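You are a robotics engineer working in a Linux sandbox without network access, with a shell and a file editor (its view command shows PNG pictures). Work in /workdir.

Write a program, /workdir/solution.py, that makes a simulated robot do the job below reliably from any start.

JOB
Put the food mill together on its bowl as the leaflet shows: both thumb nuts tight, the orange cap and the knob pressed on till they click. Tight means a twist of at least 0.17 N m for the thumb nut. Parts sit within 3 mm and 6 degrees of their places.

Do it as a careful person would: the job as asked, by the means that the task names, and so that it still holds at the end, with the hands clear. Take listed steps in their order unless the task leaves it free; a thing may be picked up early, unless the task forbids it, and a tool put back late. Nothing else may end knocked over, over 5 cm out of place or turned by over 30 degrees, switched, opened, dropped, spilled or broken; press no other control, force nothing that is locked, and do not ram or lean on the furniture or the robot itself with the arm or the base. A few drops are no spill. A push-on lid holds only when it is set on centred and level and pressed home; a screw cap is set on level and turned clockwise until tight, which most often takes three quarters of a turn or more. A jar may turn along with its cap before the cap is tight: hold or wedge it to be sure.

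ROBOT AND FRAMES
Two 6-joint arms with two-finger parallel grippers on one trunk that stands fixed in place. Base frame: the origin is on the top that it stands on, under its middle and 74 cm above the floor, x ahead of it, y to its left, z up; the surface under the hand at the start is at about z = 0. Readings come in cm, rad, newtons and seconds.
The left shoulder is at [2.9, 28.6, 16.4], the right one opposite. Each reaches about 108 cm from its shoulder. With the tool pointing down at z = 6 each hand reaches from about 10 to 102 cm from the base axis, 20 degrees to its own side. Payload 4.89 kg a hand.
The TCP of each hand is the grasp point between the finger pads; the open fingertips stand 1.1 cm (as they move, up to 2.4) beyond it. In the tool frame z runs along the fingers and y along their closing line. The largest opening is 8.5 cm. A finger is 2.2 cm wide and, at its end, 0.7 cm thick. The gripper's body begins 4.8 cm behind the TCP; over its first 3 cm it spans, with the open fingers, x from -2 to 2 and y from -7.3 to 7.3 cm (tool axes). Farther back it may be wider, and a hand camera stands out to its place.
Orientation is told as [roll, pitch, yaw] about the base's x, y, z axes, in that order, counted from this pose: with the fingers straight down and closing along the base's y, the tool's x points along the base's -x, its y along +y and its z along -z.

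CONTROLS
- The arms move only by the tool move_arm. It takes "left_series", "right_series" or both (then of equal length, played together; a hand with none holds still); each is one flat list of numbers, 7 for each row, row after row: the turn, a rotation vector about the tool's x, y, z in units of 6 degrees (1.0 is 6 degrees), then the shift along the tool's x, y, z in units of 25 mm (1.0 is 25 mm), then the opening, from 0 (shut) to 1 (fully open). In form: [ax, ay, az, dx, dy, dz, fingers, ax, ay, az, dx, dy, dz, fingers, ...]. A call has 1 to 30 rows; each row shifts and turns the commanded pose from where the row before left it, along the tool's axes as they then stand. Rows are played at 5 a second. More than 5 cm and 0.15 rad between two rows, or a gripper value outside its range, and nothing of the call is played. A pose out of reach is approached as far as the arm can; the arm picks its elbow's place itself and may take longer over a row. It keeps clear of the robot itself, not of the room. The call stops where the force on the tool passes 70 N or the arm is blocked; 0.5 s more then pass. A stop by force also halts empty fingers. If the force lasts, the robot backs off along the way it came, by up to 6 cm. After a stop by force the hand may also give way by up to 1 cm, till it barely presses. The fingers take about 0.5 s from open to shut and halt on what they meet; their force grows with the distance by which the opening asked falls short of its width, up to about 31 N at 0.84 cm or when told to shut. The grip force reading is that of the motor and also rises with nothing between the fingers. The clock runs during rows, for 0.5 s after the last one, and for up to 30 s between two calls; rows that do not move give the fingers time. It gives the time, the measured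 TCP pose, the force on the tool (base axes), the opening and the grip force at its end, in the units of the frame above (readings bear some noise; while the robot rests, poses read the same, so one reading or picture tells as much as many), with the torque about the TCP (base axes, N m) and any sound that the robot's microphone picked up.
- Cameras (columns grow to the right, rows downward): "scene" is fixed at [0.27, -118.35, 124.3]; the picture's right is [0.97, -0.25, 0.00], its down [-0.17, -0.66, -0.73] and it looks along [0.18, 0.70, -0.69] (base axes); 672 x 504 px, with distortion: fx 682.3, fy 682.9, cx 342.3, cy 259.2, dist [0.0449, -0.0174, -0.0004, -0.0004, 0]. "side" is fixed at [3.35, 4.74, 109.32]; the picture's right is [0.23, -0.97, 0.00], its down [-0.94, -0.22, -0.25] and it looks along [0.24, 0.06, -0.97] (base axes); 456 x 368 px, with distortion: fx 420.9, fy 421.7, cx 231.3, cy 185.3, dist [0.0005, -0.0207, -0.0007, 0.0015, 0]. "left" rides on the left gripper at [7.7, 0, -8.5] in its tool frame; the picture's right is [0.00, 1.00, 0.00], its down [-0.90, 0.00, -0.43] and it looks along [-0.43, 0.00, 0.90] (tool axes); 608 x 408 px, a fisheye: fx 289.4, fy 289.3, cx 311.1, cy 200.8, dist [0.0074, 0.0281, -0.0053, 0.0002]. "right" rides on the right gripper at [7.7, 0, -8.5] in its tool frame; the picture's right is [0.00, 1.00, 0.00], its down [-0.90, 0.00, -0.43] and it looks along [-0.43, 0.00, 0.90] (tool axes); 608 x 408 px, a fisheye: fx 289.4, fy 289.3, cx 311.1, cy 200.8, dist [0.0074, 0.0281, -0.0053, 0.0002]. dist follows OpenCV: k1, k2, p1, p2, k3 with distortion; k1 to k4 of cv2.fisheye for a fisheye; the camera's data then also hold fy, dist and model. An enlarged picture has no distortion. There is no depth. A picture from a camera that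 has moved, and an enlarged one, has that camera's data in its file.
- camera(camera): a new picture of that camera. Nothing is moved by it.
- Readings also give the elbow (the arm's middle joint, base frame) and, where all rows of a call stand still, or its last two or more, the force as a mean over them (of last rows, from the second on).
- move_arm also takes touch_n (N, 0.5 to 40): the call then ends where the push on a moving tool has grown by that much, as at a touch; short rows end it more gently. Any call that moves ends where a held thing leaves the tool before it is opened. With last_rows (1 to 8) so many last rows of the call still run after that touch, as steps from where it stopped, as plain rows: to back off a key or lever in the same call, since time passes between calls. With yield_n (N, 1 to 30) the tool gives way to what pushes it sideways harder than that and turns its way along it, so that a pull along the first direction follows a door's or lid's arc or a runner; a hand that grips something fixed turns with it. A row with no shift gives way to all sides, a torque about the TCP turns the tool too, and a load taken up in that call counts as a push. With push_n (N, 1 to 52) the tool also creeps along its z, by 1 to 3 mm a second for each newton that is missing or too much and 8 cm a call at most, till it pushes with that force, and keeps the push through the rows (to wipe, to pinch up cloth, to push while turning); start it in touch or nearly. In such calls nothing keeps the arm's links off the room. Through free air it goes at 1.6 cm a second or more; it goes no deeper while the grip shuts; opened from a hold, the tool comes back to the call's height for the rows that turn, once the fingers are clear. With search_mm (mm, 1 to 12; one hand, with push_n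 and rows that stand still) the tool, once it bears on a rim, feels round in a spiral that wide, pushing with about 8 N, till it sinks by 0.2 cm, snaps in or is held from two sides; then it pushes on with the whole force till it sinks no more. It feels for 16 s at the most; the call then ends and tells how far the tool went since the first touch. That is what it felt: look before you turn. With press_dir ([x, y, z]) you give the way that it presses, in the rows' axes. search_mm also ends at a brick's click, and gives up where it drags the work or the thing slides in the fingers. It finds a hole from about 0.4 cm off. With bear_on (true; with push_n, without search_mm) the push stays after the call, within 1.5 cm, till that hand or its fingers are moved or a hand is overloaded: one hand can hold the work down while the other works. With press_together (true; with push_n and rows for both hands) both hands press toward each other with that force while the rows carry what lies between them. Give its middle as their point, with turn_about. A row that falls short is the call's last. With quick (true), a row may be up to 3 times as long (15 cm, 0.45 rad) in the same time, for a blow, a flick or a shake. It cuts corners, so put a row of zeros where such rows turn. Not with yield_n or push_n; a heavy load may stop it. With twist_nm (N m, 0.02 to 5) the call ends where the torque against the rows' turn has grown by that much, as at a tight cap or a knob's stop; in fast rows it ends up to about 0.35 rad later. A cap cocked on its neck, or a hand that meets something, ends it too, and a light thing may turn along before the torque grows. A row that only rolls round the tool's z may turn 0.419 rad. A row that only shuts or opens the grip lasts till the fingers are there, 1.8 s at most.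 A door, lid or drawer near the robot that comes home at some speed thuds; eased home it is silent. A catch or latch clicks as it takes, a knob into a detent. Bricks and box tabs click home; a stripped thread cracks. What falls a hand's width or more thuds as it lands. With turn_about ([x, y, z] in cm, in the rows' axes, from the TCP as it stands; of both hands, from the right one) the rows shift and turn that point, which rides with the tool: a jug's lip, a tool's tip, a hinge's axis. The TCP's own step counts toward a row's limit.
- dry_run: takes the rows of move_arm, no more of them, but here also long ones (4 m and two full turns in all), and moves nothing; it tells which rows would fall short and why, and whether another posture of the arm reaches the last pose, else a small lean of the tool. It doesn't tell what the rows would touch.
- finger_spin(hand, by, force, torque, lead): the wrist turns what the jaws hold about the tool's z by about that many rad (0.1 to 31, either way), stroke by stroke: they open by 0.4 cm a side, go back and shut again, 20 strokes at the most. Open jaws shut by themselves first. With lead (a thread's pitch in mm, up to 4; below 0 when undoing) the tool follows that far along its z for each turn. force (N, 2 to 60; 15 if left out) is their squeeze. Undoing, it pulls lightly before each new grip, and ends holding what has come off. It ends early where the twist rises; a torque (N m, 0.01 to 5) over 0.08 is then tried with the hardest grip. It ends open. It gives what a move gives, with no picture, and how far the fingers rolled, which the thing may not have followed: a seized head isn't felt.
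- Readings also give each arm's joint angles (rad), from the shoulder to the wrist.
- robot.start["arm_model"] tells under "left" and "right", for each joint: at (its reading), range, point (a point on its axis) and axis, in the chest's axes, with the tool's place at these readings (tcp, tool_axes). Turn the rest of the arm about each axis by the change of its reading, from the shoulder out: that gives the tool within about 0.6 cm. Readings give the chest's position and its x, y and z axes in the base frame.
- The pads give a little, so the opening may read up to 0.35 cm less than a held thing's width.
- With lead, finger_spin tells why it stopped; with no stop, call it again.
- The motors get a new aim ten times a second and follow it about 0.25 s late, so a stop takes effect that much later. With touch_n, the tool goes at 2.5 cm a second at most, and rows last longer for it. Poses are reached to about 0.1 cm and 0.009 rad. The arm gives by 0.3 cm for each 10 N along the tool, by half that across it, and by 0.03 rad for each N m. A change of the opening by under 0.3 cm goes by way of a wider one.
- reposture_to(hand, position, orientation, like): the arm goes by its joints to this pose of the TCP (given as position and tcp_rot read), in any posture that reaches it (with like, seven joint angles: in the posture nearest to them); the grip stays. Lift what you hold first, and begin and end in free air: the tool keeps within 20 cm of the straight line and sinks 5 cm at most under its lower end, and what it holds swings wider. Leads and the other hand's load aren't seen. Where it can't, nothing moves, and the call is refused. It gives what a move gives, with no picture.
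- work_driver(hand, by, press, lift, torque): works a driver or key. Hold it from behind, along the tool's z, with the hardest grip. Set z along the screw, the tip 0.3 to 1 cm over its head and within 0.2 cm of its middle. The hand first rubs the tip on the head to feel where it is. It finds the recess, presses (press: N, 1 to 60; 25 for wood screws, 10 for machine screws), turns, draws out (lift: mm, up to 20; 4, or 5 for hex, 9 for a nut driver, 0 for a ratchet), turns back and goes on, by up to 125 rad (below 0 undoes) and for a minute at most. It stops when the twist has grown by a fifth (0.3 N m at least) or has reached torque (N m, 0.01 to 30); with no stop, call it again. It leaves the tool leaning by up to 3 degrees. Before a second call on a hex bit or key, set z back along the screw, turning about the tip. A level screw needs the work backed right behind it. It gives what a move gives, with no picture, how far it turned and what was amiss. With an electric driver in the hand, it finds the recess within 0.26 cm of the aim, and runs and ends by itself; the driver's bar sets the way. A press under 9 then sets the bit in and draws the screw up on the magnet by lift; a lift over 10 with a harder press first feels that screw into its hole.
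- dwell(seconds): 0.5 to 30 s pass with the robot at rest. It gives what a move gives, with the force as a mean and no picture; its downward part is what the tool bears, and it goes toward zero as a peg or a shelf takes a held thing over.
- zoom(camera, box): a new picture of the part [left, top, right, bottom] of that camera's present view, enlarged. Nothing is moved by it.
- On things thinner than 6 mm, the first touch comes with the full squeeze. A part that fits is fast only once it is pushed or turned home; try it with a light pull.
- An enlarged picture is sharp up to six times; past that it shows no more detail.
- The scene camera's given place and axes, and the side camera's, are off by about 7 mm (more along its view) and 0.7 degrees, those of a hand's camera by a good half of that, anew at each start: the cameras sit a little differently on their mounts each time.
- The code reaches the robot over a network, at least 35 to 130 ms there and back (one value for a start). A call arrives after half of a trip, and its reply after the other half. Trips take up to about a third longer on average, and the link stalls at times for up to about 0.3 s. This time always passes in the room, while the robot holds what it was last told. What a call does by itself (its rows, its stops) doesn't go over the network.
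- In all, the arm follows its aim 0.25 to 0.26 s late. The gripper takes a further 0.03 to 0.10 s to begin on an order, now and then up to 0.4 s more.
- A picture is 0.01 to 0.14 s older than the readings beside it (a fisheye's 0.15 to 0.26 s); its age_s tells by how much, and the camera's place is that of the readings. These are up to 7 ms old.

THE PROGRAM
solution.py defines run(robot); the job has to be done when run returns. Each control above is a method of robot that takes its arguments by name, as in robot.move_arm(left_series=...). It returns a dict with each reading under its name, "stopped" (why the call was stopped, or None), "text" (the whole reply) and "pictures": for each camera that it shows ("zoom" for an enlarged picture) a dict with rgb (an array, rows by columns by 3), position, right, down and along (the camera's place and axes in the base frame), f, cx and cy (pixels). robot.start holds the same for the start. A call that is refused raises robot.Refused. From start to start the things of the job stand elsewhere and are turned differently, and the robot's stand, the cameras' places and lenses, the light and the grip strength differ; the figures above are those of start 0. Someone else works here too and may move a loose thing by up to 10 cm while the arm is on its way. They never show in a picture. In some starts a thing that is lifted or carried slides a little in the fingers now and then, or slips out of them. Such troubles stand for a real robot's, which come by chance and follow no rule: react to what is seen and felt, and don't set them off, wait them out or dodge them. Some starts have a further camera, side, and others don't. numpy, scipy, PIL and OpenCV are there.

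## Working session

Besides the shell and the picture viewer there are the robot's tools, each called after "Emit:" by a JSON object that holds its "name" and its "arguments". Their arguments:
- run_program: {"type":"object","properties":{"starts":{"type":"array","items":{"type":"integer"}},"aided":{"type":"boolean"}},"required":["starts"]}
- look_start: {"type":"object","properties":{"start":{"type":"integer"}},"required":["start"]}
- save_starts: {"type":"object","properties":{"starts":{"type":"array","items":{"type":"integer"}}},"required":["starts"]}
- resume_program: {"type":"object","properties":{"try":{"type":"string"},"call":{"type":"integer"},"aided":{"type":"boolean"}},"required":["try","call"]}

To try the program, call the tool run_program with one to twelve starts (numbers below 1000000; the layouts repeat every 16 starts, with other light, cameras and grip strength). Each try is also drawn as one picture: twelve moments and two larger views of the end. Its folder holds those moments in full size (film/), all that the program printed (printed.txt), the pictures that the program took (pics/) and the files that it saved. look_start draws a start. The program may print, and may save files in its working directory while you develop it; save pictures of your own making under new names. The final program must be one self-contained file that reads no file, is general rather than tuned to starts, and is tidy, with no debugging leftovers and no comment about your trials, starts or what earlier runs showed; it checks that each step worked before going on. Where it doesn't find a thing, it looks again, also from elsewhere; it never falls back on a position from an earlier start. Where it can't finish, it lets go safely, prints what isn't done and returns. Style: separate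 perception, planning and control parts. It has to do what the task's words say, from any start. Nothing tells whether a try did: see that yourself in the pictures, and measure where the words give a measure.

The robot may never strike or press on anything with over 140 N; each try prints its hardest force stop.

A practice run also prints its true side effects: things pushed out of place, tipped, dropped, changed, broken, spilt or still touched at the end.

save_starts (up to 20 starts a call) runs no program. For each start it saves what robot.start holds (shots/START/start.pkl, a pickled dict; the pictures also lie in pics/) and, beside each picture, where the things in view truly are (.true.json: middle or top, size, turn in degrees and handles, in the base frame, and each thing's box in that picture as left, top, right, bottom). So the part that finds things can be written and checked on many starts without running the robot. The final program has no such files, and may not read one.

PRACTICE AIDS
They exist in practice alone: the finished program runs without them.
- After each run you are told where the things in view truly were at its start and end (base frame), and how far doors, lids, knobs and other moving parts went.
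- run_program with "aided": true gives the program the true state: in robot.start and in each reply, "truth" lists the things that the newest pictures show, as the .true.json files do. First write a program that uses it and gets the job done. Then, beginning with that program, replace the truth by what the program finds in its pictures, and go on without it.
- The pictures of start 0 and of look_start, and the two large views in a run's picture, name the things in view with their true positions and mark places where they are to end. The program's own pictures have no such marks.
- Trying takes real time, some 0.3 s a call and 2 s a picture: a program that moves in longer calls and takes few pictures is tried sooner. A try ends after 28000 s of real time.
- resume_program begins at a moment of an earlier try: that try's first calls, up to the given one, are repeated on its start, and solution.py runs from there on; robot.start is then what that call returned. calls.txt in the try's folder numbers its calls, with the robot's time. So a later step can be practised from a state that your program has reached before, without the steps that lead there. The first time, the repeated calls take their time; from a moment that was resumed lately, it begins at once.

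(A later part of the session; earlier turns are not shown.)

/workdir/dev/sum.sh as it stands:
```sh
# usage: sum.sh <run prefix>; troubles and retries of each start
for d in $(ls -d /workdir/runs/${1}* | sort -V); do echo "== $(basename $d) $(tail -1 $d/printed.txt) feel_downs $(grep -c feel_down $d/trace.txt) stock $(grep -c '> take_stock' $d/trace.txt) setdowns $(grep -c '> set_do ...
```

Emit:
{"name": "run_program", "arguments": {"starts": [48,49,50,52,55,56,57,60,61,62], "aided": true}}

```text
start 48: the program ran to its end; ended at 1610 s after 849 calls; force stops 0; side effects: none; picture: runs/036_start48/film.png
truly, at the start (base frame, cm): puree bowl middle [27.5, 8.9, 3.5], turned 100.0 degrees; mill hopper middle [42.8, 44.4, 4.6], turned 131.0 degrees; sieve disc middle [35.6, 24.8, 1.7], turned -90.0 degrees; mill paddle middle [12.3, -10.9, 4.7], turned 161.0 degrees; spacer sleeve middle [25.8, -35.4, 1.8], turned -9.0 degrees; bridge bar middle [35.0, -18.0, 1.6], turned -90.0 degrees; mill crank middle [42.7, 1.8, 1.2], turned -59.0 degrees; thumb nut middle [50.6, -18.3, 0.8], turned 64.0 degrees; thumb nut middle [44.4, 12.8, 0.8], turned -160.0 degrees; shaft cap middle [30.6, -34.2, 0.8], turned 89.0 degrees; crank knob middle [26.9, -2.2, 1.7], turned 168.0 degrees; crank tray middle [38.0, -18.0, 1.2], turned -90.0 degrees; hopper tray middle [39.6, 33.7, 0.6], turned -90.0 degrees; food mill leaflet middle [62.5, 7.4, 13.3], turned -91.0 degrees
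truly, at the end (base frame, cm): puree bowl middle [27.4, 8.4, 3.5], turned 99.0 degrees; mill hopper middle [29.3, 11.3, 9.4], turned 148.0 degrees; sieve disc middle [27.6, 8.4, 6.9], turned -92.0 degrees; mill paddle middle [28.5, 7.7, 10.6], turned 147.0 degrees; spacer sleeve middle [27.5, 8.3, 10.4], turned 44.0 degrees; bridge bar middle [27.5, 8.4, 12.5], turned 148.0 degrees; mill crank middle [25.6, 9.7, 14.1], turned 147.0 degrees; thumb nut middle [20.9, 12.5, 13.6], turned 107.0 degrees; thumb nut middle [34.0, 4.4, 13.6], turned 60.0 degrees; shaft cap middle [27.6, 8.4, 15.2], turned -92.0 degrees; crank knob middle [23.6, 10.9, 15.6], turned 36.0 degrees; hopper tray middle [39.6, 33.7, 0.6], turned -90.0 degrees; crank tray middle [38.0, -18.0, 1.2], turned -90.0 degrees; folded yellow baby t-shirt middle [27.0, -65.5, 3.0], turned -89.0 degrees; folded yellow baby t-shirt middle [27.8, -65.2, 1.0], turned -91.0 degrees
The mill is assembled.
calls 850 pics 235 cpu 122 wall 3290 MB 351

start 49: the program ran to its end; ended at 1047 s after 549 calls; force stops 0; side effects: none; picture: runs/036_start49/film.png
truly, at the start (base frame, cm): puree bowl middle [22.8, 7.1, 3.5], turned -18.0 degrees; mill hopper middle [37.1, 39.5, 4.6], turned -95.0 degrees; sieve disc middle [32.4, 25.9, 1.7], turned -95.0 degrees; mill paddle middle [46.0, -32.5, 5.1], turned 11.0 degrees; spacer sleeve middle [40.4, -24.1, 2.2], turned -68.0 degrees; bridge bar middle [35.0, -23.0, 1.6], turned -90.0 degrees; mill crank middle [42.7, 4.0, 1.2], turned 179.0 degrees; thumb nut middle [20.5, -24.6, 0.8], turned 101.0 degrees; thumb nut middle [22.8, -10.4, 0.8], turned 26.0 degrees; shaft cap middle [47.3, -9.4, 0.8], turned -148.0 degrees; crank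 knob middle [19.5, -32.5, 1.7], turned -109.0 degrees; crank tray middle [38.0, -23.0, 1.2], turned -90.0 degrees; food mill leaflet middle [61.9, 1.5, 13.3], turned -92.0 degrees; hopper tray middle [37.1, 34.3, 0.6], turned -95.0 degrees
truly, at the end (base frame, cm): puree bowl middle [22.8, 7.1, 3.5], turned -17.0 degrees; mill hopper middle [24.0, 10.3, 9.4], turned 161.0 degrees; sieve disc middle [23.0, 7.0, 6.9], turned -143.0 degrees; mill paddle middle [24.1, 6.7, 10.6], turned 161.0 degrees; spacer sleeve middle [23.0, 7.1, 10.4], turned -14.0 degrees; bridge bar middle [22.9, 7.0, 12.5], turned 161.0 degrees; mill crank middle [20.7, 7.9, 14.1], turned 161.0 degrees; thumb nut middle [30.2, 4.6, 13.6], turned 87.0 degrees; thumb nut middle [15.6, 9.6, 13.6], turned 32.0 degrees; shaft cap middle [23.0, 7.1, 15.2], turned -160.0 degrees; crank knob middle [18.5, 8.6, 15.6], turned -83.0 degrees; hopper tray middle [37.1, 34.3, 0.6], turned -95.0 degrees; crank tray middle [38.0, -23.0, 1.2], turned -90.0 degrees; folded yellow baby t-shirt middle [27.0, -70.5, 3.0], turned -89.0 degrees; folded yellow baby t-shirt middle [27.8, -70.2, 1.0], turned -91.0 degrees
The mill is assembled.
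calls 550 pics 157 cpu 47 wall 2292 MB 352

start 50: the program ran to its end; ended at 1377 s after 675 calls; force stops 0; side effects: none; picture: runs/036_start50/film.png
truly, at the start (base frame, cm): puree bowl middle [30.5, 14.9, 3.5], turned -179.0 degrees; mill hopper middle [43.3, 51.5, 4.6], turned 159.0 degrees; sieve disc middle [35.6, 32.4, 1.7], turned -89.0 degrees; mill paddle middle [44.5, 1.1, 4.9], turned 95.0 degrees; spacer sleeve middle [41.5, -9.0, 2.2], turned -119.0 degrees; bridge bar middle [35.0, -13.0, 1.6], turned -90.0 degrees; mill crank middle [15.5, -0.5, 1.2], turned 171.0 degrees; thumb nut middle [45.9, 14.6, 0.8], turned 2.0 degrees; thumb nut middle [23.4, -3.5, 0.8], turned 180.0 degrees; shaft cap middle [25.5, -20.8, 0.8], turned 180.0 degrees; crank knob middle [50.3, -19.1, 1.7], turned -99.0 degrees; crank tray middle [38.0, -13.0, 1.2], turned -90.0 degrees; food mill leaflet middle [62.2, 7.8, 13.3], turned -90.0 degrees; hopper tray middle [39.5, 41.3, 0.6], turned -89.0 degrees
truly, at the end (base frame, cm): puree bowl middle [30.9, 14.8, 3.5], turned -176.0 degrees; mill hopper middle [30.4, 11.5, 9.4], turned -10.0 degrees; sieve disc middle [31.0, 14.9, 6.9], turned -128.0 degrees; mill paddle middle [29.8, 15.1, 10.6], turned -8.0 degrees; spacer sleeve middle [31.0, 14.9, 10.4], turned -134.0 degrees; bridge bar middle [31.1, 14.8, 12.5], turned -10.0 degrees; mill crank middle [33.4, 14.6, 14.1], turned -8.0 degrees; thumb nut middle [38.6, 13.6, 13.6], turned -77.0 degrees; thumb nut middle [23.4, 16.2, 13.6], turned 121.0 degrees; shaft cap middle [31.0, 14.9, 15.2], turned 21.0 degrees; crank knob middle [35.7, 14.3, 15.6], turned -65.0 degrees; hopper tray middle [39.5, 41.3, 0.6], turned -89.0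 degrees; folded yellow baby t-shirt middle [27.0, -60.5, 3.0], turned -89.0 degrees; folded yellow baby t-shirt middle [27.8, -60.2, 1.0], turned -91.0 degrees; crank tray middle [38.0, -13.0, 1.2], turned -90.0 degrees; yellow baby t-shirt middle [6.2, -62.8, 3.1]
The mill is assembled.
calls 676 pics 173 cpu 142 wall 2959 MB 351

start 52: the program ran to its end; ended at 1640 s after 887 calls; force stops 0; side effects: none; picture: runs/036_start52/film.png
truly, at the start (base frame, cm): puree bowl middle [22.7, 10.1, 3.5], turned -87.0 degrees; mill hopper middle [37.8, 48.0, 4.6], turned -98.0 degrees; sieve disc middle [32.2, 34.6, 1.7], turned -98.0 degrees; mill paddle middle [17.3, -4.8, 4.7], turned -131.0 degrees; spacer sleeve middle [57.9, -13.0, 1.8], turned -19.0 degrees; bridge bar middle [35.0, -13.0, 1.6], turned -90.0 degrees; mill crank middle [21.5, -20.2, 1.2], turned 76.0 degrees; thumb nut middle [38.4, 18.6, 0.8], turned -91.0 degrees; thumb nut middle [28.6, 22.4, 0.8], turned 151.0 degrees; shaft cap middle [32.7, 8.8, 0.8], turned -154.0 degrees; crank knob middle [44.4, 10.3, 1.7], turned 40.0 degrees; crank tray middle [38.0, -13.0, 1.2], turned -90.0 degrees; hopper tray middle [37.4, 42.8, 0.6], turned -98.0 degrees; food mill leaflet middle [62.7, 14.0, 13.3], turned -88.0 degrees
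truly, at the end (base frame, cm): puree bowl middle [22.4, 10.1, 3.5], turned -82.0 degrees; mill hopper middle [23.2, 6.7, 9.4], turned 11.0 degrees; sieve disc middle [22.4, 10.0, 6.9], turned -146.0 degrees; mill paddle middle [21.3, 9.8, 10.6], turned 11.0 degrees; spacer sleeve middle [22.5, 10.0, 10.4], turned 22.0 degrees; bridge bar middle [22.5, 10.0, 12.5], turned 12.0 degrees; mill crank middle [24.9, 10.5, 14.1], turned 11.0 degrees; thumb nut middle [30.0, 11.5, 13.6], turned -140.0 degrees; thumb nut middle [14.9, 8.5, 13.6], turned 138.0 degrees; shaft cap middle [22.6, 10.0, 15.1], turned 3.0 degrees; crank knob middle [27.2, 10.9, 15.6], turned -53.0 degrees; hopper tray middle [37.4, 42.8, 0.6], turned -98.0 degrees; folded yellow baby t-shirt middle [27.0, -60.5, 3.0], turned -89.0 degrees; folded yellow baby t-shirt middle [27.8, -60.2, 1.0], turned -91.0 degrees; crank tray middle [38.0, -13.0, 1.2], turned -90.0 degrees; yellow baby t-shirt middle [6.2, -62.8, 3.1]
The mill is assembled.
calls 888 pics 254 cpu 108 wall 3154 MB 351

start 55: the program ran to its end; ended at 1528 s after 773 calls; force stops 0; side effects: none; picture: runs/036_start55/film.png
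truly, at the start (base frame, cm): puree bowl middle [27.0, 4.3, 3.5], turned -131.0 degrees; mill hopper middle [35.5, 42.7, 4.6], turned 154.0 degrees; sieve disc middle [33.8, 23.0, 1.7], turned -85.0 degrees; mill paddle middle [42.5, -16.3, 5.1], turned -90.0 degrees; spacer sleeve middle [51.9, -24.7, 1.8], turned 16.0 degrees; bridge bar middle [35.0, -23.0, 1.6], turned -90.0 degrees; mill crank middle [29.4, -40.4, 1.2], turned -32.0 degrees; thumb nut middle [19.7, -19.6, 0.8], turned 85.0 degrees; thumb nut middle [21.8, -9.4, 0.8], turned -140.0 degrees; shaft cap middle [23.5, -20.1, 0.8], turned -3.0 degrees; crank knob middle [40.1, -4.2, 1.7], turned 157.0 degrees; food mill leaflet middle [62.5, 2.1, 13.3], turned -91.0 degrees; crank tray middle [38.0, -23.0, 1.2], turned -90.0 degrees; hopper tray middle [37.0, 32.1, 0.6], turned -85.0 degrees
truly, at the end (base frame, cm): puree bowl middle [26.8, 4.4, 3.5], turned -130.0 degrees; mill hopper middle [26.7, 7.6, 9.4], turned 180.0 degrees; sieve disc middle [26.8, 4.1, 6.9], turned -116.0 degrees; mill paddle middle [28.0, 4.1, 10.6], turned -179.0 degrees; spacer sleeve middle [26.8, 4.1, 10.4], turned -133.0 degrees; bridge bar middle [26.8, 4.1, 12.5], turned 180.0 degrees; mill crank middle [24.5, 4.1, 14.1], turned -179.0 degrees; thumb nut middle [19.0, 4.2, 13.6], turned 87.0 degrees; thumb nut middle [34.4, 4.2, 13.6], turned -115.0 degrees; shaft cap middle [26.8, 4.2, 15.2], turned -2.0 degrees; crank knob middle [22.1, 4.1, 15.7], turned 35.0 degrees; hopper tray middle [37.0, 32.1, 0.6], turned -85.0 degrees; crank tray middle [38.0, -23.0, 1.2], turned -90.0 degrees; folded yellow baby t-shirt middle [27.0, -70.5, 3.0], turned -89.0 degrees; folded yellow baby t-shirt middle [27.8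, -70.2, 1.0], turned -91.0 degrees
The mill is assembled.
calls 774 pics 194 cpu 133 wall 3146 MB 351

start 56: the program ran to its end; ended at 1434 s after 748 calls; force stops 0; side effects: none; picture: runs/036_start56/film.png
truly, at the start (base frame, cm): puree bowl middle [28.7, 13.7, 3.5], turned 146.0 degrees; mill hopper middle [33.3, 46.2, 4.6], turned -93.0 degrees; sieve disc middle [28.8, 32.5, 1.7], turned -93.0 degrees; mill paddle middle [41.7, -7.5, 5.1], turned 177.0 degrees; spacer sleeve middle [42.4, 6.4, 1.8], turned 47.0 degrees; bridge bar middle [30.0, -13.0, 1.6], turned -90.0 degrees; mill crank middle [16.7, -1.1, 1.2], turned -55.0 degrees; thumb nut middle [15.8, -13.1, 0.8], turned 127.0 degrees; thumb nut middle [45.3, -17.0, 0.8], turned -124.0 degrees; shaft cap middle [39.6, -19.7, 1.2], turned -58.0 degrees; crank knob middle [41.4, 14.5, 1.7], turned 135.0 degrees; hopper tray middle [33.4, 41.0, 0.6], turned -93.0 degrees; food mill leaflet middle [57.6, 10.9, 13.3], turned -90.0 degrees; crank tray middle [33.0, -13.0, 1.2], turned -90.0 degrees
truly, at the end (base frame, cm): puree bowl middle [28.5, 13.9, 3.5], turned 149.0 degrees; mill hopper middle [28.5, 10.4, 9.4], turned 0.0 degrees; sieve disc middle [28.6, 13.9, 6.9], turned -137.0 degrees; mill paddle middle [27.5, 13.9, 10.6], turned 0.0 degrees; spacer sleeve middle [28.7, 14.0, 10.4], turned -135.0 degrees; bridge bar middle [28.6, 13.8, 12.5], turned 0.0 degrees; mill crank middle [16.7, -1.1, 1.2], turned -55.0 degrees; thumb nut middle [36.2, 13.8, 13.6], turned -30.0 degrees; thumb nut middle [28.0, 4.0, 0.8], turned -17.0 degrees; shaft cap middle [39.6, -19.7, 1.2], turned -58.0 degrees; crank knob middle [41.4, 14.5, 1.7], turned 135.0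 degrees; hopper tray middle [33.4, 41.0, 0.6], turned -93.0 degrees; folded yellow baby t-shirt middle [22.0, -60.5, 3.0], turned -89.0 degrees; folded yellow baby t-shirt middle [22.8, -60.2, 1.0], turned -91.0 degrees; crank tray middle [33.0, -13.0, 1.2], turned -90.0 degrees
Not done: thumb nut, crank, orange cap, knob.
calls 749 pics 213 cpu 185 wall 2582 MB 351

start 57: the program ran to its end; ended at 1879 s after 976 calls; force stops 0; side effects: none; picture: runs/036_start57/film.png
truly, at the start (base frame, cm): puree bowl middle [26.2, 9.6, 3.5], turned -165.0 degrees; mill hopper middle [26.6, 39.1, 4.6], turned -90.0 degrees; sieve disc middle [23.1, 25.1, 1.7], turned -90.0 degrees; mill paddle middle [14.4, -16.4, 4.8], turned 166.0 degrees; spacer sleeve middle [27.5, -2.2, 1.8], turned 0.0 degrees; bridge bar middle [25.0, -18.0, 1.6], turned -90.0 degrees; mill crank middle [28.1, -35.4, 1.2], turned -173.0 degrees; thumb nut middle [33.7, -18.2, 1.2], turned 24.0 degrees; thumb nut middle [16.5, -1.7, 0.8], turned 58.0 degrees; shaft cap middle [34.3, -23.9, 1.2], turned 54.0 degrees; crank knob middle [15.3, -28.1, 1.7], turned 169.0 degrees; food mill leaflet middle [52.4, 3.1, 13.3], turned -88.0 degrees; crank tray middle [28.0, -18.0, 1.2], turned -90.0 degrees; hopper tray middle [27.0, 33.9, 0.6], turned -90.0 degrees
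truly, at the end (base frame, cm): puree bowl middle [25.8, 10.0, 3.5], turned -166.0 degrees; mill hopper middle [27.5, 6.8, 9.4], turned 26.0 degrees; sieve disc middle [25.9, 9.9, 6.9], turned -107.0 degrees; mill paddle middle [24.9, 9.5, 10.6], turned 24.0 degrees; spacer sleeve middle [25.9, 10.0, 10.4], turned -83.0 degrees; bridge bar middle [26.0, 9.9, 12.5], turned 25.0 degrees; mill crank middle [28.2, 10.9, 14.1], turned 24.0 degrees; thumb nut middle [19.1, 6.6, 13.6], turned 100.0 degrees; thumb nut middle [32.9, 13.2, 13.6], turned 83.0 degrees; shaft cap middle [26.0, 10.0, 15.2], turned -93.0 degrees; crank knob middle [30.3, 11.9, 15.6], turned 57.0 degrees; hopper tray middle [27.0, 33.9, 0.6], turned -90.0 degrees; crank tray middle [28.0, -18.0, 1.2], turned -90.0 degrees; folded yellow baby t-shirt middle [17.0, -65.5, 3.0], turned -89.0 degrees; folded yellow baby t-shirt middle [17.8, -65.2, 1.0], turned -91.0 degrees
The mill is assembled.
calls 977 pics 238 cpu 115 wall 3584 MB 351

start 60: the program ran to its end; ended at 1574 s after 832 calls; force stops 0; side effects: none; picture: runs/036_start60/film.png
truly, at the start (base frame, cm): puree bowl middle [37.6, 16.6, 3.5], turned -93.0 degrees; mill hopper middle [34.0, 49.1, 4.6], turned -91.0 degrees; sieve disc middle [34.2, 32.6, 1.7], turned -91.0 degrees; mill paddle middle [21.8, 13.1, 4.7], turned 81.0 degrees; spacer sleeve middle [38.9, -8.6, 2.2], turned 148.0 degrees; bridge bar middle [34.6, -13.9, 1.6], turned -89.0 degrees; mill crank middle [17.5, -20.7, 1.2], turned 19.0 degrees; thumb nut middle [25.9, 20.6, 0.8], turned 1.0 degrees; thumb nut middle [34.0, 6.9, 0.8], turned -90.0 degrees; shaft cap middle [35.6, -35.7, 0.8], turned 70.0 degrees; crank knob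 middle [46.0, 1.3, 1.7], turned 145.0 degrees; crank tray middle [37.6, -13.8, 1.2], turned -89.0 degrees; hopper tray middle [38.3, 41.3, 0.6], turned -91.0 degrees; food mill leaflet middle [61.8, 11.5, 13.3], turned -87.0 degrees
truly, at the end (base frame, cm): puree bowl middle [37.7, 16.7, 3.5], turned -93.0 degrees; mill hopper middle [35.6, 14.2, 9.4], turned -40.0 degrees; sieve disc middle [37.8, 16.9, 6.9], turned -130.0 degrees; mill paddle middle [37.0, 17.6, 10.6], turned -41.0 degrees; spacer sleeve middle [37.9, 16.8, 10.4], turned 167.0 degrees; bridge bar middle [37.8, 16.9, 12.5], turned -40.0 degrees; mill crank middle [39.7, 15.3, 14.1], turned -41.0 degrees; thumb nut middle [31.9, 21.8, 13.6], turned 14.0 degrees; thumb nut middle [43.7, 11.8, 13.6], turned -165.0 degrees; shaft cap middle [37.8, 16.9, 15.1], turned 60.0 degrees; crank knob middle [30.8, 10.6, 1.7], turned 78.0 degrees; hopper tray middle [38.3, 41.3, 0.6], turned -91.0 degrees; folded yellow baby t-shirt middle [27.0, -60.5, 3.0], turned -89.0 degrees; folded yellow baby t-shirt middle [27.8, -60.2, 1.0], turned -91.0 degrees; crank tray middle [37.6, -13.8, 1.2], turned -89.0 degrees; yellow baby t-shirt middle [6.2, -62.8, 3.1]
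Not done: knob.
calls 833 pics 226 cpu 106 wall 3107 MB 351

start 61: the program ran to its end; ended at 1642 s after 937 calls; force stops 0; side effects: none; picture: runs/036_start61/film.png
truly, at the start (base frame, cm): puree bowl middle [19.4, 8.3, 3.5], turned 69.0 degrees; mill hopper middle [28.7, 41.8, 4.6], turned -178.0 degrees; sieve disc middle [29.4, 25.1, 1.7], turned -86.0 degrees; mill paddle middle [37.5, -11.3, 5.1], turned -90.0 degrees; spacer sleeve middle [21.3, -2.6, 1.8], turned -7.0 degrees; bridge bar middle [30.0, -18.0, 1.6], turned -90.0 degrees; mill crank middle [51.4, -18.9, 1.2], turned 170.0 degrees; thumb nut middle [16.9, -20.1, 0.8], turned -159.0 degrees; thumb nut middle [36.2, 3.9, 0.8], turned -129.0 degrees; shaft cap middle [24.6, -27.6, 1.2], turned 65.0 degrees; crank knob middle [17.2, -7.6, 1.7], turned 126.0 degrees; food mill leaflet middle [58.1, 6.7, 13.3], turned -89.0 degrees; crank tray middle [33.0, -18.0, 1.2], turned -90.0 degrees; hopper tray middle [32.8, 34.2, 0.6], turned -86.0 degrees
truly, at the end (base frame, cm): puree bowl middle [13.8, 11.6, 3.5], turned 64.0 degrees; mill hopper middle [13.2, 8.3, 9.4], turned -10.0 degrees; sieve disc middle [13.8, 11.7, 6.9], turned -127.0 degrees; mill paddle middle [12.7, 11.9, 10.6], turned -10.0 degrees; spacer sleeve middle [13.9, 11.7, 10.4], turned 126.0 degrees; bridge bar middle [13.8, 11.7, 12.5], turned -10.0 degrees; mill crank middle [51.4, -18.9, 1.2], turned 170.0 degrees; thumb nut middle [10.2, 13.1, 1.4], turned 148.0 degrees; thumb nut middle [21.4, 10.4, 13.6], turned 94.0 degrees; shaft cap middle [24.6, -27.6, 1.2], turned 65.0 degrees; crank knob middle [17.2, -7.6, 1.7], turned 126.0 degrees; hopper tray middle [34.6, 34.1,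 0.6], turned -82.0 degrees; crank tray middle [33.0, -18.0, 1.2], turned -90.0 degrees; folded yellow baby t-shirt middle [22.0, -65.5, 3.0], turned -89.0 degrees; folded yellow baby t-shirt middle [22.8, -65.2, 1.0], turned -91.0 degrees
Not done: thumb nut, crank, orange cap, knob.
calls 938 pics 282 cpu 171 wall 2950 MB 352

start 62: the program ran to its end; ended at 1533 s after 914 calls; force stops 0; side effects: none; picture: runs/036_start62/film.png
truly, at the start (base frame, cm): puree bowl middle [30.7, -4.4, 3.5], turned -88.0 degrees; mill hopper middle [38.2, 27.5, 4.6], turned -88.0 degrees; sieve disc middle [35.1, 13.4, 1.7], turned -88.0 degrees; mill paddle middle [59.9, -34.5, 4.7], turned -83.0 degrees; spacer sleeve middle [48.8, -1.5, 1.8], turned -10.0 degrees; bridge bar middle [35.0, -28.0, 1.6], turned -90.0 degrees; mill crank middle [17.1, -4.8, 1.2], turned 87.0 degrees; thumb nut middle [45.4, -10.5, 0.8], turned -166.0 degrees; thumb nut middle [22.3, -14.8, 0.8], turned 71.0 degrees; shaft cap middle [43.3, -2.9, 0.8], turned 22.0 degrees; crank knob middle [39.8, -21.0, 2.1], turned -7.0 degrees; food mill leaflet middle [62.6, -3.5, 13.3], turned -91.0 degrees; crank tray middle [38.0, -28.0, 1.2], turned -90.0 degrees; hopper tray middle [38.8, 22.3, 0.6], turned -88.0 degrees
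truly, at the end (base frame, cm): puree bowl middle [21.9, -4.7, 3.5], turned -90.0 degrees; mill hopper middle [21.9, -1.3, 9.4], turned 179.0 degrees; sieve disc middle [21.8, -4.8, 6.9], turned -118.0 degrees; mill paddle middle [22.9, -4.8, 10.6], turned 180.0 degrees; spacer sleeve middle [21.7, -4.8, 10.4], turned 6.0 degrees; bridge bar middle [42.1, -10.1, 0.3], turned 0.0 degrees; mill crank middle [38.6, 0.4, 1.2], turned -89.0 degrees; thumb nut middle [29.1, 4.3, 0.8], turned -77.0 degrees; thumb nut middle [22.3, -14.8, 0.8], turned 71.0 degrees; shaft cap middle [22.5, -2.0, 1.4], turned -5.0 degrees; crank knob middle [39.0, -22.6, 2.1], turned -2.0 degrees; crank tray middle [38.0, -28.0, 1.2], turned -90.0 degrees; hopper tray middle [38.8, 22.3, 0.6], turned -88.0 degrees
Not done: bridge bar, thumb nut, thumb nut, crank, orange cap, knob.
calls 915 pics 258 cpu 168 wall 2281 MB 351
```

```bash
cd /workdir; ls; ls runs | tail -30; wc -l src/*.py; N=14 bash dev/sum.sh 036 | cut -c1-220
```

```text
dev
pics
runs
shots
solution.py
src
src_bak_029
start0
v
032_start63
033_start33
033_start34
033_start37
033_start39
033_start42
033_start44
034_start64
034_start65
034_start66
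034_start67
034_start68
034_start69
034_start70
034_start71
034_start72
034_start73
034_start74
034_start75
035_start64
036_start48
036_start49
036_start50
036_start52
036_start55
036_start56
036_start57
036_start60
036_start61
036_start62
   198 src/s1_geom.py
   155 src/s1b_parts.py
   491 src/s2_see.py
   516 src/s3_plan.py
   160 src/s4_ctrl.py
   792 src/s5_job.py
  2312 total
== 036_start48 calls 850 pics 235 cpu 122 wall 3290 MB 351 feel_downs 22 stock 4 setdowns 3 left 148 
#192 t348 PRINT sieve disc: the sieve disc is no longer where it was
#638 t1327 PRINT orange cap: the orange cap is no longer where it was
#765 t1491 PRINT last check: the thumb nut does not sit in its place
#849 t1610 PRINT The mill is assembled.
== 036_start49 calls 550 pics 157 cpu 47 wall 2292 MB 352 feel_downs 13 stock 2 setdowns 1 left 160 
#74 t122 PRINT hopper: the orange cap is no longer where it was
#549 t1047 PRINT The mill is assembled.
== 036_start50 calls 676 pics 173 cpu 142 wall 2959 MB 351 feel_downs 19 stock 1 setdowns 3 right -10 
#675 t1377 PRINT The mill is assembled.
== 036_start52 calls 888 pics 254 cpu 108 wall 3154 MB 351 feel_downs 18 stock 7 setdowns 2 right 10 
#242 t428 PRINT sleeve: the sleeve is no longer where it was
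#583 t1198 PRINT knob: the knob is no longer where it was
#621 t1246 PRINT knob: the knob is no longer where it was
#659 t1292 PRINT knob: the knob is no longer where it was
#699 t1348 PRINT knob: the knob is no longer where it was
#741 t1408 PRINT knob: the knob is no longer where it was
#887 t1640 PRINT The mill is assembled.
== 036_start55 calls 774 pics 194 cpu 133 wall 3146 MB 351 feel_downs 25 stock 2 setdowns 3 left 180 
#588 t1266 PRINT orange cap: the orange cap is no longer where it was
#773 t1528 PRINT The mill is assembled.
== 036_start56 calls 749 pics 213 cpu 185 wall 2582 MB 351 feel_downs 12 stock 8 setdowns 1 right 0 
#359 t674 PRINT thumb nut: the thumb nut is no longer where it was
#508 t1063 PRINT thumb nut: the thumb nut is no longer where it was
#548 t1126 PRINT thumb nut: the thumb nut is no longer where it was
#587 t1181 PRINT thumb nut: the thumb nut is no longer where it was
#626 t1241 PRINT thumb nut: the thumb nut is no longer where it was
#666 t1304 PRINT thumb nut: the thumb nut is no longer where it was
#706 t1362 PRINT thumb nut: the thumb nut is no longer where it was
#747 t1430 PRINT thumb nut: the thumb nut is no longer where it was
#747 t1430 PRINT Stopped: gave up on the thumb nut.
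#748 t1434 PRINT Not done: thumb nut, crank, orange cap, knob.
== 036_start57 calls 977 pics 238 cpu 115 wall 3584 MB 351 feel_downs 34 stock 4 setdowns 5 right 20 
#306 t487 PRINT sleeve: the sleeve is no longer where it was
#550 t1018 PRINT thumb nut: the thumb nut is no longer where it was
#631 t1167 PRINT thumb nut: there is no room for the arm where it is to go
#976 t1879 PRINT The mill is assembled.
== 036_start60 calls 833 pics 226 cpu 106 wall 3107 MB 351 feel_downs 23 stock 7 setdowns 2 right -45 
#597 t1226 PRINT knob: the knob is no longer where it was
#636 t1282 PRINT knob: the knob is no longer where it was
#675 t1338 PRINT knob: the knob is no longer where it was
#714 t1397 PRINT knob: the knob is no longer where it was
#752 t1452 PRINT knob: the knob is no longer where it was
#791 t1508 PRINT knob: the knob is no longer where it was
#830 t1566 PRINT knob: the knob is no longer where it was
#830 t1566 PRINT Stopped: gave up on the knob.
#832 t1574 PRINT Not done: knob.
== 036_start61 calls 938 pics 282 cpu 171 wall 2950 MB 352 feel_downs 18 stock 9 setdowns 1 right -10 
#149 t297 PRINT hopper: the bowl is no longer where it was
#196 t378 PRINT hopper: the hopper slipped out of the fingers
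#549 t1052 PRINT thumb nut: the thumb nut is no longer where it was
#586 t1106 PRINT thumb nut: the thumb nut is no longer where it was
#677 t1240 PRINT thumb nut: the thumb nut is not on the mill
#768 t1382 PRINT thumb nut: the thumb nut is not on the mill
#805 t1434 PRINT thumb nut: the thumb nut is no longer where it was
#844 t1490 PRINT thumb nut: the thumb nut is no longer where it was
#936 t1638 PRINT thumb nut: the thumb nut is not on the mill
#936 t1638 PRINT Stopped: gave up on the thumb nut.
#937 t1642 PRINT Not done: thumb nut, crank, orange cap, knob.
== 036_start62 calls 915 pics 258 cpu 168 wall 2281 MB 351 feel_downs 12 stock 7 setdowns 6 left 180 
#148 t333 PRINT hopper: the bowl is no longer where it was
#344 t620 PRINT bridge bar: the left arm fell short
#458 t795 PRINT bridge bar: the left arm fell short
#575 t986 PRINT bridge bar: the left arm fell short
#683 t1155 PRINT bridge bar: the bridge bar slipped out of the fingers
#791 t1318 PRINT bridge bar: the left arm fell short
#795 t1328 PRINT bridge bar: the bridge bar slipped out of the fingers
#904 t1504 PRINT bridge bar: the left arm fell short
#904 t1504 PRINT Stopped: gave up on the bridge bar.
#914 t1533 PRINT Not done: bridge bar, thumb nut, thumb nut, crank, orange cap, knob.
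```

```bash
cd /workdir; cat src/s5_job.py | sed -n 1,420p
```

```text
# =============================================================================
# The job: keeping track of the bench, handling parts and assembling the mill
# =============================================================================

class Bench:
    """What is known of the bench, and the moves and pictures that keep it fresh."""

    SURVEY_X, SURVEY_Z, PARKING_Y = 27.0, 30.0, 37.0
    GOOD_SHARE = 0.45

    def __init__(self, robot):
        self.sounds = []
        self.hands = self.left, self.right = [Hand(robot, side, self.sounds) for side in ("left", "right")]
        self.left.other, self.right.other = self.right, self.left
        self.room = Room()
        self.things = mill_things()
        self.bowl, self.hopper, *_, self.crank, self.cap, self.knob = self.things
        self.trays = [Thing(part) for part in TRAYS]
        self.variety = 0.0

    def standing(self, *but):
        """The things whose place is known. What is in a hand has none."""
        return [thing for thing in self.things + self.trays if thing.pose is not None and thing not in but]

    @property
    def mounted(self):
        """Whether the hopper is on the bowl."""
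        return self.hopper.pose is not None and self.hopper.raised

    def on_mill(self, thing):
        return self.mounted and thing.pose is not None and (thing is self.bowl or thing.raised)

    @property
    def mill(self):
        """The bowl and all that it carries."""
        return [thing for thing in self.things if self.on_mill(thing)]

    def space(self, hand, things=None):
        things = self.standing() if things is None else things
        return Space(hand.arm, self.room, things, np.concatenate(hand.other.balls), self.variety)

    def go(self, hand, goal, opening=None):
        """Takes the hand to the goal. Its fingers travel at the narrower of their old and their new opening."""
        if opening is not None and opening < hand.opening:
            hand.set_opening(opening)
        hand.follow(plan_route(self.space(hand), hand.pose, goal, hand.span, hand.load))
        if opening is not None and opening > hand.opening:
            hand.set_opening(opening)

    def parking(self, hand):
        return shift(self.SURVEY_X, np.sign(hand.arm.base[1]) * self.PARKING_Y, self.SURVEY_Z) @ FINGERS_DOWN

    def park(self, hand):
        if not np.allclose(hand.pose, self.parking(hand), atol=0.3):
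            self.go(hand, self.parking(hand))

    def views_of(self, hand, point, size, tilts, margin=1.0):
        """Goes round the point and yields a picture of it from each slant."""
        eyes = []
        for tilt in tilts:
            self.go(hand, plan_viewpoint(self.space(hand), hand.pose, point, size, tilt, hand.span, hand.load, eyes))
            view = hand.look(point, 1.05 * size + margin)
            eyes.append(view.eye)
            yield view

    def overview(self):
        """Wide pictures of the whole bench, from two places for each hand."""
        views = []
        for hand in self.hands:
            self.park(hand)
        for hand in self.hands:
            hand.set_opening(FULL_OPENING)
            side = np.sign(hand.arm.base[1])
            views.append(hand.look((24, side * (self.PARKING_Y + 22), 0), 22))
            for y in (side * self.PARKING_Y, side * 12):
                self.go(hand, shift(self.SURVEY_X, y, self.SURVEY_Z) @ FINGERS_DOWN)
                views += [hand.look((19, y, 0), 20), hand.look((44, y, 0), 24, pause=0)]
            self.park(hand)
        return views

    def look_about(self):
        """Yields pairs of slanting pictures of one part of the bench after the other."""
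        for x, y in itertools.product((self.room.back - 28, 22), (-28, -4, 20, 44)):
            hand = self.left if y > 0 else self.right
            self.park(hand.other)
            try:
                yield list(self.views_of(hand, np.array([x, y, 0.0]), 14, (0.3, 0.7)))
            except Trouble:
                continue

    def get_bearings(self):
        """Measures the room, calibrates both cameras on the bowl and finds all things."""
        for hand in self.hands:
            hand.line(shift(x=min(self.SURVEY_X - hand.pose[0, 3], 0)) @ hand.pose, stride=4)
        views = self.overview()
        for hand in self.hands:
            hand.optics.balance([view for view in views if view.optics is hand.optics])
        self.room.measure(views)
        for hand in self.hands:
            self.calibrate(hand, views)
            self.park(hand)
        self.room.measure(views)
        self.take_stock(views)

    def calibrate(self, hand, overview):
        singles = ([view] for view in sorted(overview, key=lambda view: abs(view.eye[1])))
        for views in itertools.chain(singles, self.look_about()):
            if self.bowl.pose is None:
                Search(views[:1], self.room).find([self.bowl])
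            if self.bowl.pose is not None:
                self.park(hand.other)
                close = list(self.views_of(hand, self.bowl.middle, BOWL.mesh.radius, (0.2, 0.8, 0.5, 0.8)))
                mount, frame, share = fit_mount(upright([*self.bowl.pose[:2, 3], 0]), close)
                if share > 0.58:
                    hand.optics.mount, self.bowl.pose = mount, frame
                    return
                self.bowl.pose = None
        raise Trouble("the bowl was not found")

    def take_stock(self, views):
        """Finds all loose things anew, looking again from other places for those that are missing."""
        if self.mounted:
            found = Thing(HOPPER)
            Search(views, self.room, floor=self.hopper.seat[2, 3]).find([found])
            if found.pose is not None:
                self.move_mill(found.pose)
        loose = [thing for thing in self.things + self.trays if not self.on_mill(thing)]
        Search(views, self.room, self.mill).find(loose)
        elsewhere = self.look_about()
        while missing := [thing for thing in loose if thing.pose is None and thing.part not in TRAYS]:
            more = next(elsewhere, None)
            if more is None:
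                break
            Search(more, self.room, self.standing()).find(missing)
        if self.bowl.pose is not None:
            self.bowl.pose = upright([*self.bowl.middle[:2], 0])
        self.room.clutter = 0.0
        self.room.right = min(-37, *(thing.middle[1] - thing.part.mesh.radius for thing in self.standing())) - 9

    def move_mill(self, hopper_pose):
        """Takes note of where the hopper now is on the bench, and with it the bowl and all that it carries."""
        new, old = (upright([*frame[:2, 3], 0], yaw_of(frame)) for frame in (hopper_pose, self.hopper.pose))
        for thing in self.mill:
            thing.pose = new @ inverse(old) @ thing.pose

    def locate(self, hand, thing):
        """Measures a thing from close by, and returns the pictures."""
        part = thing.part
        if self.on_mill(thing):
            return self.inspect(hand, thing)
        views = []
        for view in self.views_of(hand, thing.middle, part.mesh.radius, (0.3, 0.8), margin=1.5):
            if not views:
                self.follow_trays(hand, thing)
            views.append(view)
        others = self.standing(thing)
        search = Search(views, self.room, others, thorough=self.variety > 0)
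        guesses = [thing.pose, *(frame for _, frame in search.candidates(part, thing.middle)[:1])]
        spread = np.max([*map(part.spread, guesses), [0, 0, 0, 0.05, 0.05, 0]], 0)
        frame, share = fit_best(part, guesses, views, spread, 1.0, reach=0.3 + part.mesh.radius / 12, others=others)
        if share < self.GOOD_SHARE or search.agreement(part, frame, views) < 0.4:
            raise Trouble(f"the {part.name} is no longer where it was")
        if part.underside:
            frame = which_way_round(part, frame, views, others)
        thing.pose, thing.score = straightened(part, frame), share
        return views

    def follow_trays(self, hand, thing):
        """Measures again a tray whose rim or fittings are close to the thing."""
        for tray in self.standing(*self.things):
            cloud = tray.part.mesh.cloud
            if np.linalg.norm(apply(tray.pose, cloud[cloud[:, 2] > 1]) - thing.middle, axis=1).min() < 4:
                frame, share = self.refit(tray, hand.look(thing.middle, 16, pause=0), turning=0.01)
                if share > self.GOOD_SHARE:
                    tray.pose = frame

    def refit(self, thing, view, turning):
        """The thing's pose in this picture if it has only slid and turned a little, and how well that fits."""
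        frame, shares = fit_pose(thing.part, thing.pose, [view], [0.5, 0.5, 1e-3, 1e-3, 1e-3, max(turning, 3e-4)],
                                 0.6, self.standing(thing), basis=pose(thing.pose[:3, 3]))
        return frame, shares[0]

    def bowl_is_there(self, hand):
        frame, share = self.refit(self.bowl, hand.look(self.bowl.middle, 10.5), turning=0)
        return share > 0.35 and np.linalg.norm(frame[:3, 3] - self.bowl.pose[:3, 3]) < 0.7

    def glance(self, hand, spot, may_turn=True):
        """Follows a slight shift of the mill by a look at that spot of it. Tells whether it was seen."""
        frame, share = self.refit(self.hopper, hand.look(apply(self.hopper.pose, spot), 10.5), 0.05 * may_turn)
        if share > self.GOOD_SHARE:
            self.move_mill(frame)
        return share > self.GOOD_SHARE

    def follow_crank(self, views):
        """Takes note of which way the crank points, since it turns freely."""
        crank = self.crank
        hub = crank.pose[:3, 3]
        if self.on_mill(self.knob):
            x, y, _ = apply(inverse(crank.pose), self.knob.pose[:3, 3])
            crank.pose = swung(crank.pose, hub, np.arctan2(y, x))
            return
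        guesses = [swung(crank.pose, hub, angle) for angle in sorted(np.linspace(-1.5, 1.5, 21), key=abs)]
        frame, share = fit_best(CRANK, guesses, views, [0.1, 0.1, 0.1, 0.03, 0.03, 0.1], 0.6,
                                others=self.standing(crank), basis=pose(hub))
        if share > 0.55 and abs(wrap(yaw_of(frame) - yaw_of(crank.pose))) > 0.03:
            crank.pose = swung(crank.pose, hub, yaw_of(frame) - yaw_of(crank.pose))

    def inspect(self, hand, *things):
        """Measures the mill and these things on it, and returns the pictures."""
        hopper = self.hopper
        wide, close = [], {thing: [] for thing in things if thing is not hopper}
        for view in self.views_of(hand, apply(hopper.pose, (0, 0, 6)), 9.0, (0.35, 0.7), margin=2.0):
            wide.append(view)
            for thing in close:
                close[thing].append(hand.look(thing.middle, thing.part.mesh.radius + 1, pause=0))
        spread = HOPPER.spread(hopper.pose) * ([1, 1, 1, 5, 5, 1] if hopper in things else 1)
        guesses = [hopper.pose @ turn(z=yaw) for yaw in (0, 0.12, -0.12)]
        frame, hopper.score = fit_best(HOPPER, guesses, wide, spread, 0.6, reach=0.8, others=self.standing(hopper))
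        if hopper.score < self.GOOD_SHARE:
            raise Trouble("the mill is not where it was")
        self.move_mill(frame)
        if hopper in things:
            hopper.pose, self.bowl.pose = frame, upright([*frame[:2, 3], 0])
        for thing, views in close.items():
            guesses = [shift(z=lift) @ thing.pose for lift in np.arange(0, min(thing.part.travel, 2.5), 0.6)]
            if thing is self.knob:
                guesses += [swung(thing.pose, self.crank.pose[:3, 3], angle) for angle in (0.15, -0.15, 0.3, -0.3)]
            spread = [0.25, 0.25, 0.15, 0.03, 0.03, 0.05 if thing.part.period else 1e-4]
            frame, thing.score = fit_best(thing.part, guesses, views, spread, 0.55, others=self.standing(thing))
            thing.pose = frame if thing.score > 0.35 else None
        if self.crank.seated:
            self.follow_crank(wide)
        for thing in things:
            if thing.pose is None:
                thing.seated = False
                raise Trouble(f"the {thing.part.name} is not on the mill")
        return [*wide, *itertools.chain(*close.values())]


def straightened(part, frame):
    """The pose without its lean, if that is too slight to be measured."""
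    if lean_of(frame) > 0.02 + 0.1 / part.mesh.radius:
        return frame
    middle = part.mesh.middle
    return upright(apply(frame, middle), yaw_of(frame)) @ shift(*-middle)


class Handling:
    """Picks things up, watches them in the hand and sets them down."""

    def __init__(self, bench):
        self.bench = bench

    def reach(self, hand, thing, grip, views):
        """Brings the open fingers round the thing, after a last look at it. Returns the tool's goal."""
        bench, part = self.bench, thing.form
        bench.go(hand, thing.pose @ grip @ shift(z=-stand_off(part)), part.width + FINGER_PLAY)
        views = [*views, hand.look(thing.middle, 1.05 * part.mesh.radius + 0.8)]
        frame, shares = fit_pose(part, thing.pose, views, part.spread(thing.pose), others=bench.standing(thing))
        if shares[-1] < 0.6 * shares[:-1].mean() and not bench.on_mill(thing):
            raise Trouble(f"the {part.name} is no longer where it was")
        thing.pose = straightened(part, frame)
        tool = thing.pose @ grip
        if hand.line(tool @ shift(z=-1), touch_n=6) or hand.line(tool, touch_n=6):
            raise Trouble(f"the fingers met something on the way to the {part.name}")
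        return tool

    def pick(self, hand, thing, grip, views):
        part = thing.form
        tool = self.reach(hand, thing, grip, views)
        hand.set_opening(0)
        width = width_at(part, grip)
        if abs(hand.width - width) > 0.45 or hand.width < width / 2:
            raise Trouble(f"the fingers did not close on the {part.name}")
        lift = max(LIFT, part.travel + 1) if self.bench.on_mill(thing) else LIFT
        along_pads = (inverse(hand.pose) @ tool)[:3, 3] * [1, 0, 1]
        hand.held, hand.held_at, hand.held_width = thing, shift(*along_pads) @ inverse(grip), hand.width
        hand.taken, thing.pose, thing.fast, thing.seated = replace(thing), None, False, False
        hand.line(shift(z=lift) @ hand.pose, stride=1)
        if self.watch_load(hand):
            sunk = hand.taken.pose[2, 3] + lift - (hand.pose @ hand.held_at)[2, 3]
            if sunk > 0.3:
                hand.line(shift(z=sunk) @ hand.pose, stride=1)

    @staticmethod
    def watch_load(hand):
        """Follows the held thing if it has slid between the pads or swung round them. Tells whether it was seen."""
        part = hand.held.part
        view = hand.look(apply(hand.pose @ hand.held_at, part.mesh.middle), 1.05 * part.mesh.radius + 1.5, at_load=True)
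        closing = view.tool[:3, 1]
        down = unit(closing * closing[2] - UP)
        pads = pose(apply(view.tool, (0, 0, 1.5)), np.column_stack([np.cross(closing, down), closing, down]))
        spread = np.array([0.04, 0.04, 0.25, 0.01, 0.015, 0.015 if part.period else 1e-4])
        changes = [(0, 0, slide, 0, 0, 0) for slide in np.arange(0, min(1.2 * part.mesh.radius, 3), 0.4)]
        if part is HOPPER:
            spread = np.array([0.3, 0.3, 0.4, 0.04, 0.06, 0.06])
            changes += [(0, 0, 0.2, *swing) for swing in itertools.product((0, 0.08, -0.08), repeat=3)]
        elif part in (BRIDGE, CRANK, PADDLE):
            spread[4] = 0.05
            changes += [(0, 0, slide, 0, swing, 0) for slide in (0.1, 0.7) for swing in (0.15, -0.15, 0.35, -0.35)]
        guesses = (nudged(view.tool @ hand.held_at, change, pads) for change in changes)
        frame, share = fit_best(part, guesses, [view], spread, 0.62, basis=pads)
        seen, points = inverse(view.tool) @ frame, part.mesh.landmarks
        if share > 0.35 and np.linalg.norm(apply(seen, points) - apply(hand.held_at, points), axis=1).mean() > 0.2:
            hand.held_at = seen
        return share > 0.35

    @staticmethod
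    def release(hand):
        thing, hand.held = hand.held, None
        thing.pose = hand.pose @ hand.held_at
        hand.set_opening(hand.width + 1.2)
        hand.line(hand.pose @ shift(z=-stand_off(thing.part)))

    def set_down(self, hand, near, suits=lambda frame: True):
        """Lets the held thing go on a free spot of the bench near that point, if possible one that suits."""
        bench, part, grip = self.bench, hand.held.part, inverse(hand.held_at)
        space = bench.space(hand)
        options, spares = itertools.tee(goal for goal in plan_rests(space, hand.taken, grip, near)
                                        if space.gaps(shift(z=LIFT) @ goal @ grip, hand.span, hand.load)[0] > 0.1)
        goal = next(itertools.chain(filter(suits, itertools.islice(options, 90)), spares), None)
        if goal is None:
            raise Trouble(f"there is no room to set the {part.name} down")
        bench.go(hand, shift(z=LIFT) @ goal @ grip)
        hand.feel_down(LIFT + 0.3)
        self.release(hand)

    def move(self, hand, thing, views, near, suits):
        """Picks the thing up in any way and sets it down near that point. Tells whether it could be gripped."""
        transfer = plan_grip(self.bench.space(hand), thing)
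        if np.isfinite(transfer.cost):
            self.pick(hand, thing, transfer.grip, views)
            self.set_down(hand, near, suits)
        return np.isfinite(transfer.cost)

    def back_off(self, hand):
        """Takes the hand out of wherever a step has left it."""
        balls = np.concatenate([hand_balls(hand.width), as_balls(hand.load, 0.2)])
        if self.bench.space(hand).gaps_of(carried(hand.pose[None], balls)).min() > 0.8:
            return
        if hand.held:
            hand.line(shift(z=hand.held.part.travel + HOVER) @ hand.pose, stride=0.6, touch_n=10)
        else:
            if hand.width > 0.2:
                hand.set_opening(max(hand.opening, hand.width + 1.2))
            hand.line(hand.pose @ shift(z=-5), touch_n=10)


class Job:
    """Puts the parts on the mill one after the other, and checks each."""

    ATTEMPTS = 7
    ELBOW_ROOM = 17.0  # from the mill's axis, beyond which it does not hinder the gripping of a part
    SNUG, TIGHT = 0.2, 0.3  # N m, both above the 0.17 that is asked for
    STEADIED = (BRIDGE, NUT, CRANK)  # put on while the other hand holds the handle
    PROBES = [(0, 0, 0), *ring(0.12, 0, sides=5), *ring(0.24, 0, sides=9, phase=0.3)]  # along x and y, and about z
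    STUD_PROBES = [PROBES[0], (0, 0, 0.014), (0, 0, -0.014), *PROBES[1:6], (0, 0, 0.028), (0, 0, -0.028), *PROBES[6:]]

    def __init__(self, robot):
        self.bench = Bench(robot)
        self.handling = Handling(self.bench)
        self.holder = self.handle_grip = self.mill_yaw = None
        self.holding = None  # the hand that is at the handle
        self.mill_home = None  # where the hopper belongs, while the mill is slid aside

    def run(self):
        bench = self.bench
        bench.get_bearings()
        for thing in bench.things[1:]:
            self.persist(thing.part.name, partial(self.build_up_to, thing))
        self.persist("last check", self.check_all)

    def persist(self, name, step):
        """Tries a step again and again, each time with free hands, a fresh look at the bench and some variety."""
        bench = self.bench
        for attempt in range(self.ATTEMPTS):
            bench.variety = 15.0 * attempt
            try:
                if attempt:
                    self.free_hands()
                    bench.take_stock(bench.overview())
                    if bench.hopper.seated:
                        doubtful = [thing for thing in bench.mill[2:] if not thing.seated]
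                        bench.inspect(self.holder.other, *doubtful)
                return step()
            except Trouble as trouble:
                print(f"{name}: {trouble}")
        raise Trouble(f"gave up on the {name}")

    def free_hands(self):
        """Sets down what is held, lets go of the handle and parks both hands."""
        bench = self.bench
        for hand in bench.hands:
            if hand is not self.holding:
                with suppress(Trouble):
                    self.handling.back_off(hand)
        self.let_go_of_handle()
        for hand in bench.hands:
            if hand.held:
                self.make_way(hand)
                self.handling.set_down(hand, hand.pose[:3, 3])
        self.make_way(bench.left)
        bench.park(bench.left)

    def make_way(self, hand):
        """Parks the other hand. If this one is in its way, this one goes first."""
        try:
            self.bench.park(hand.other)
        except Trouble:
            self.bench.park(hand)
            self.bench.park(hand.other)

    # Choices

    def spaces(self, hand, part, things=None):
        """The spaces in which the hand would take that part and would put it on."""
        bench = self.bench
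        space = bench.space(hand, things).beside(hand.other.arm.all_balls(bench.parking(hand.other), FULL_OPENING))
```

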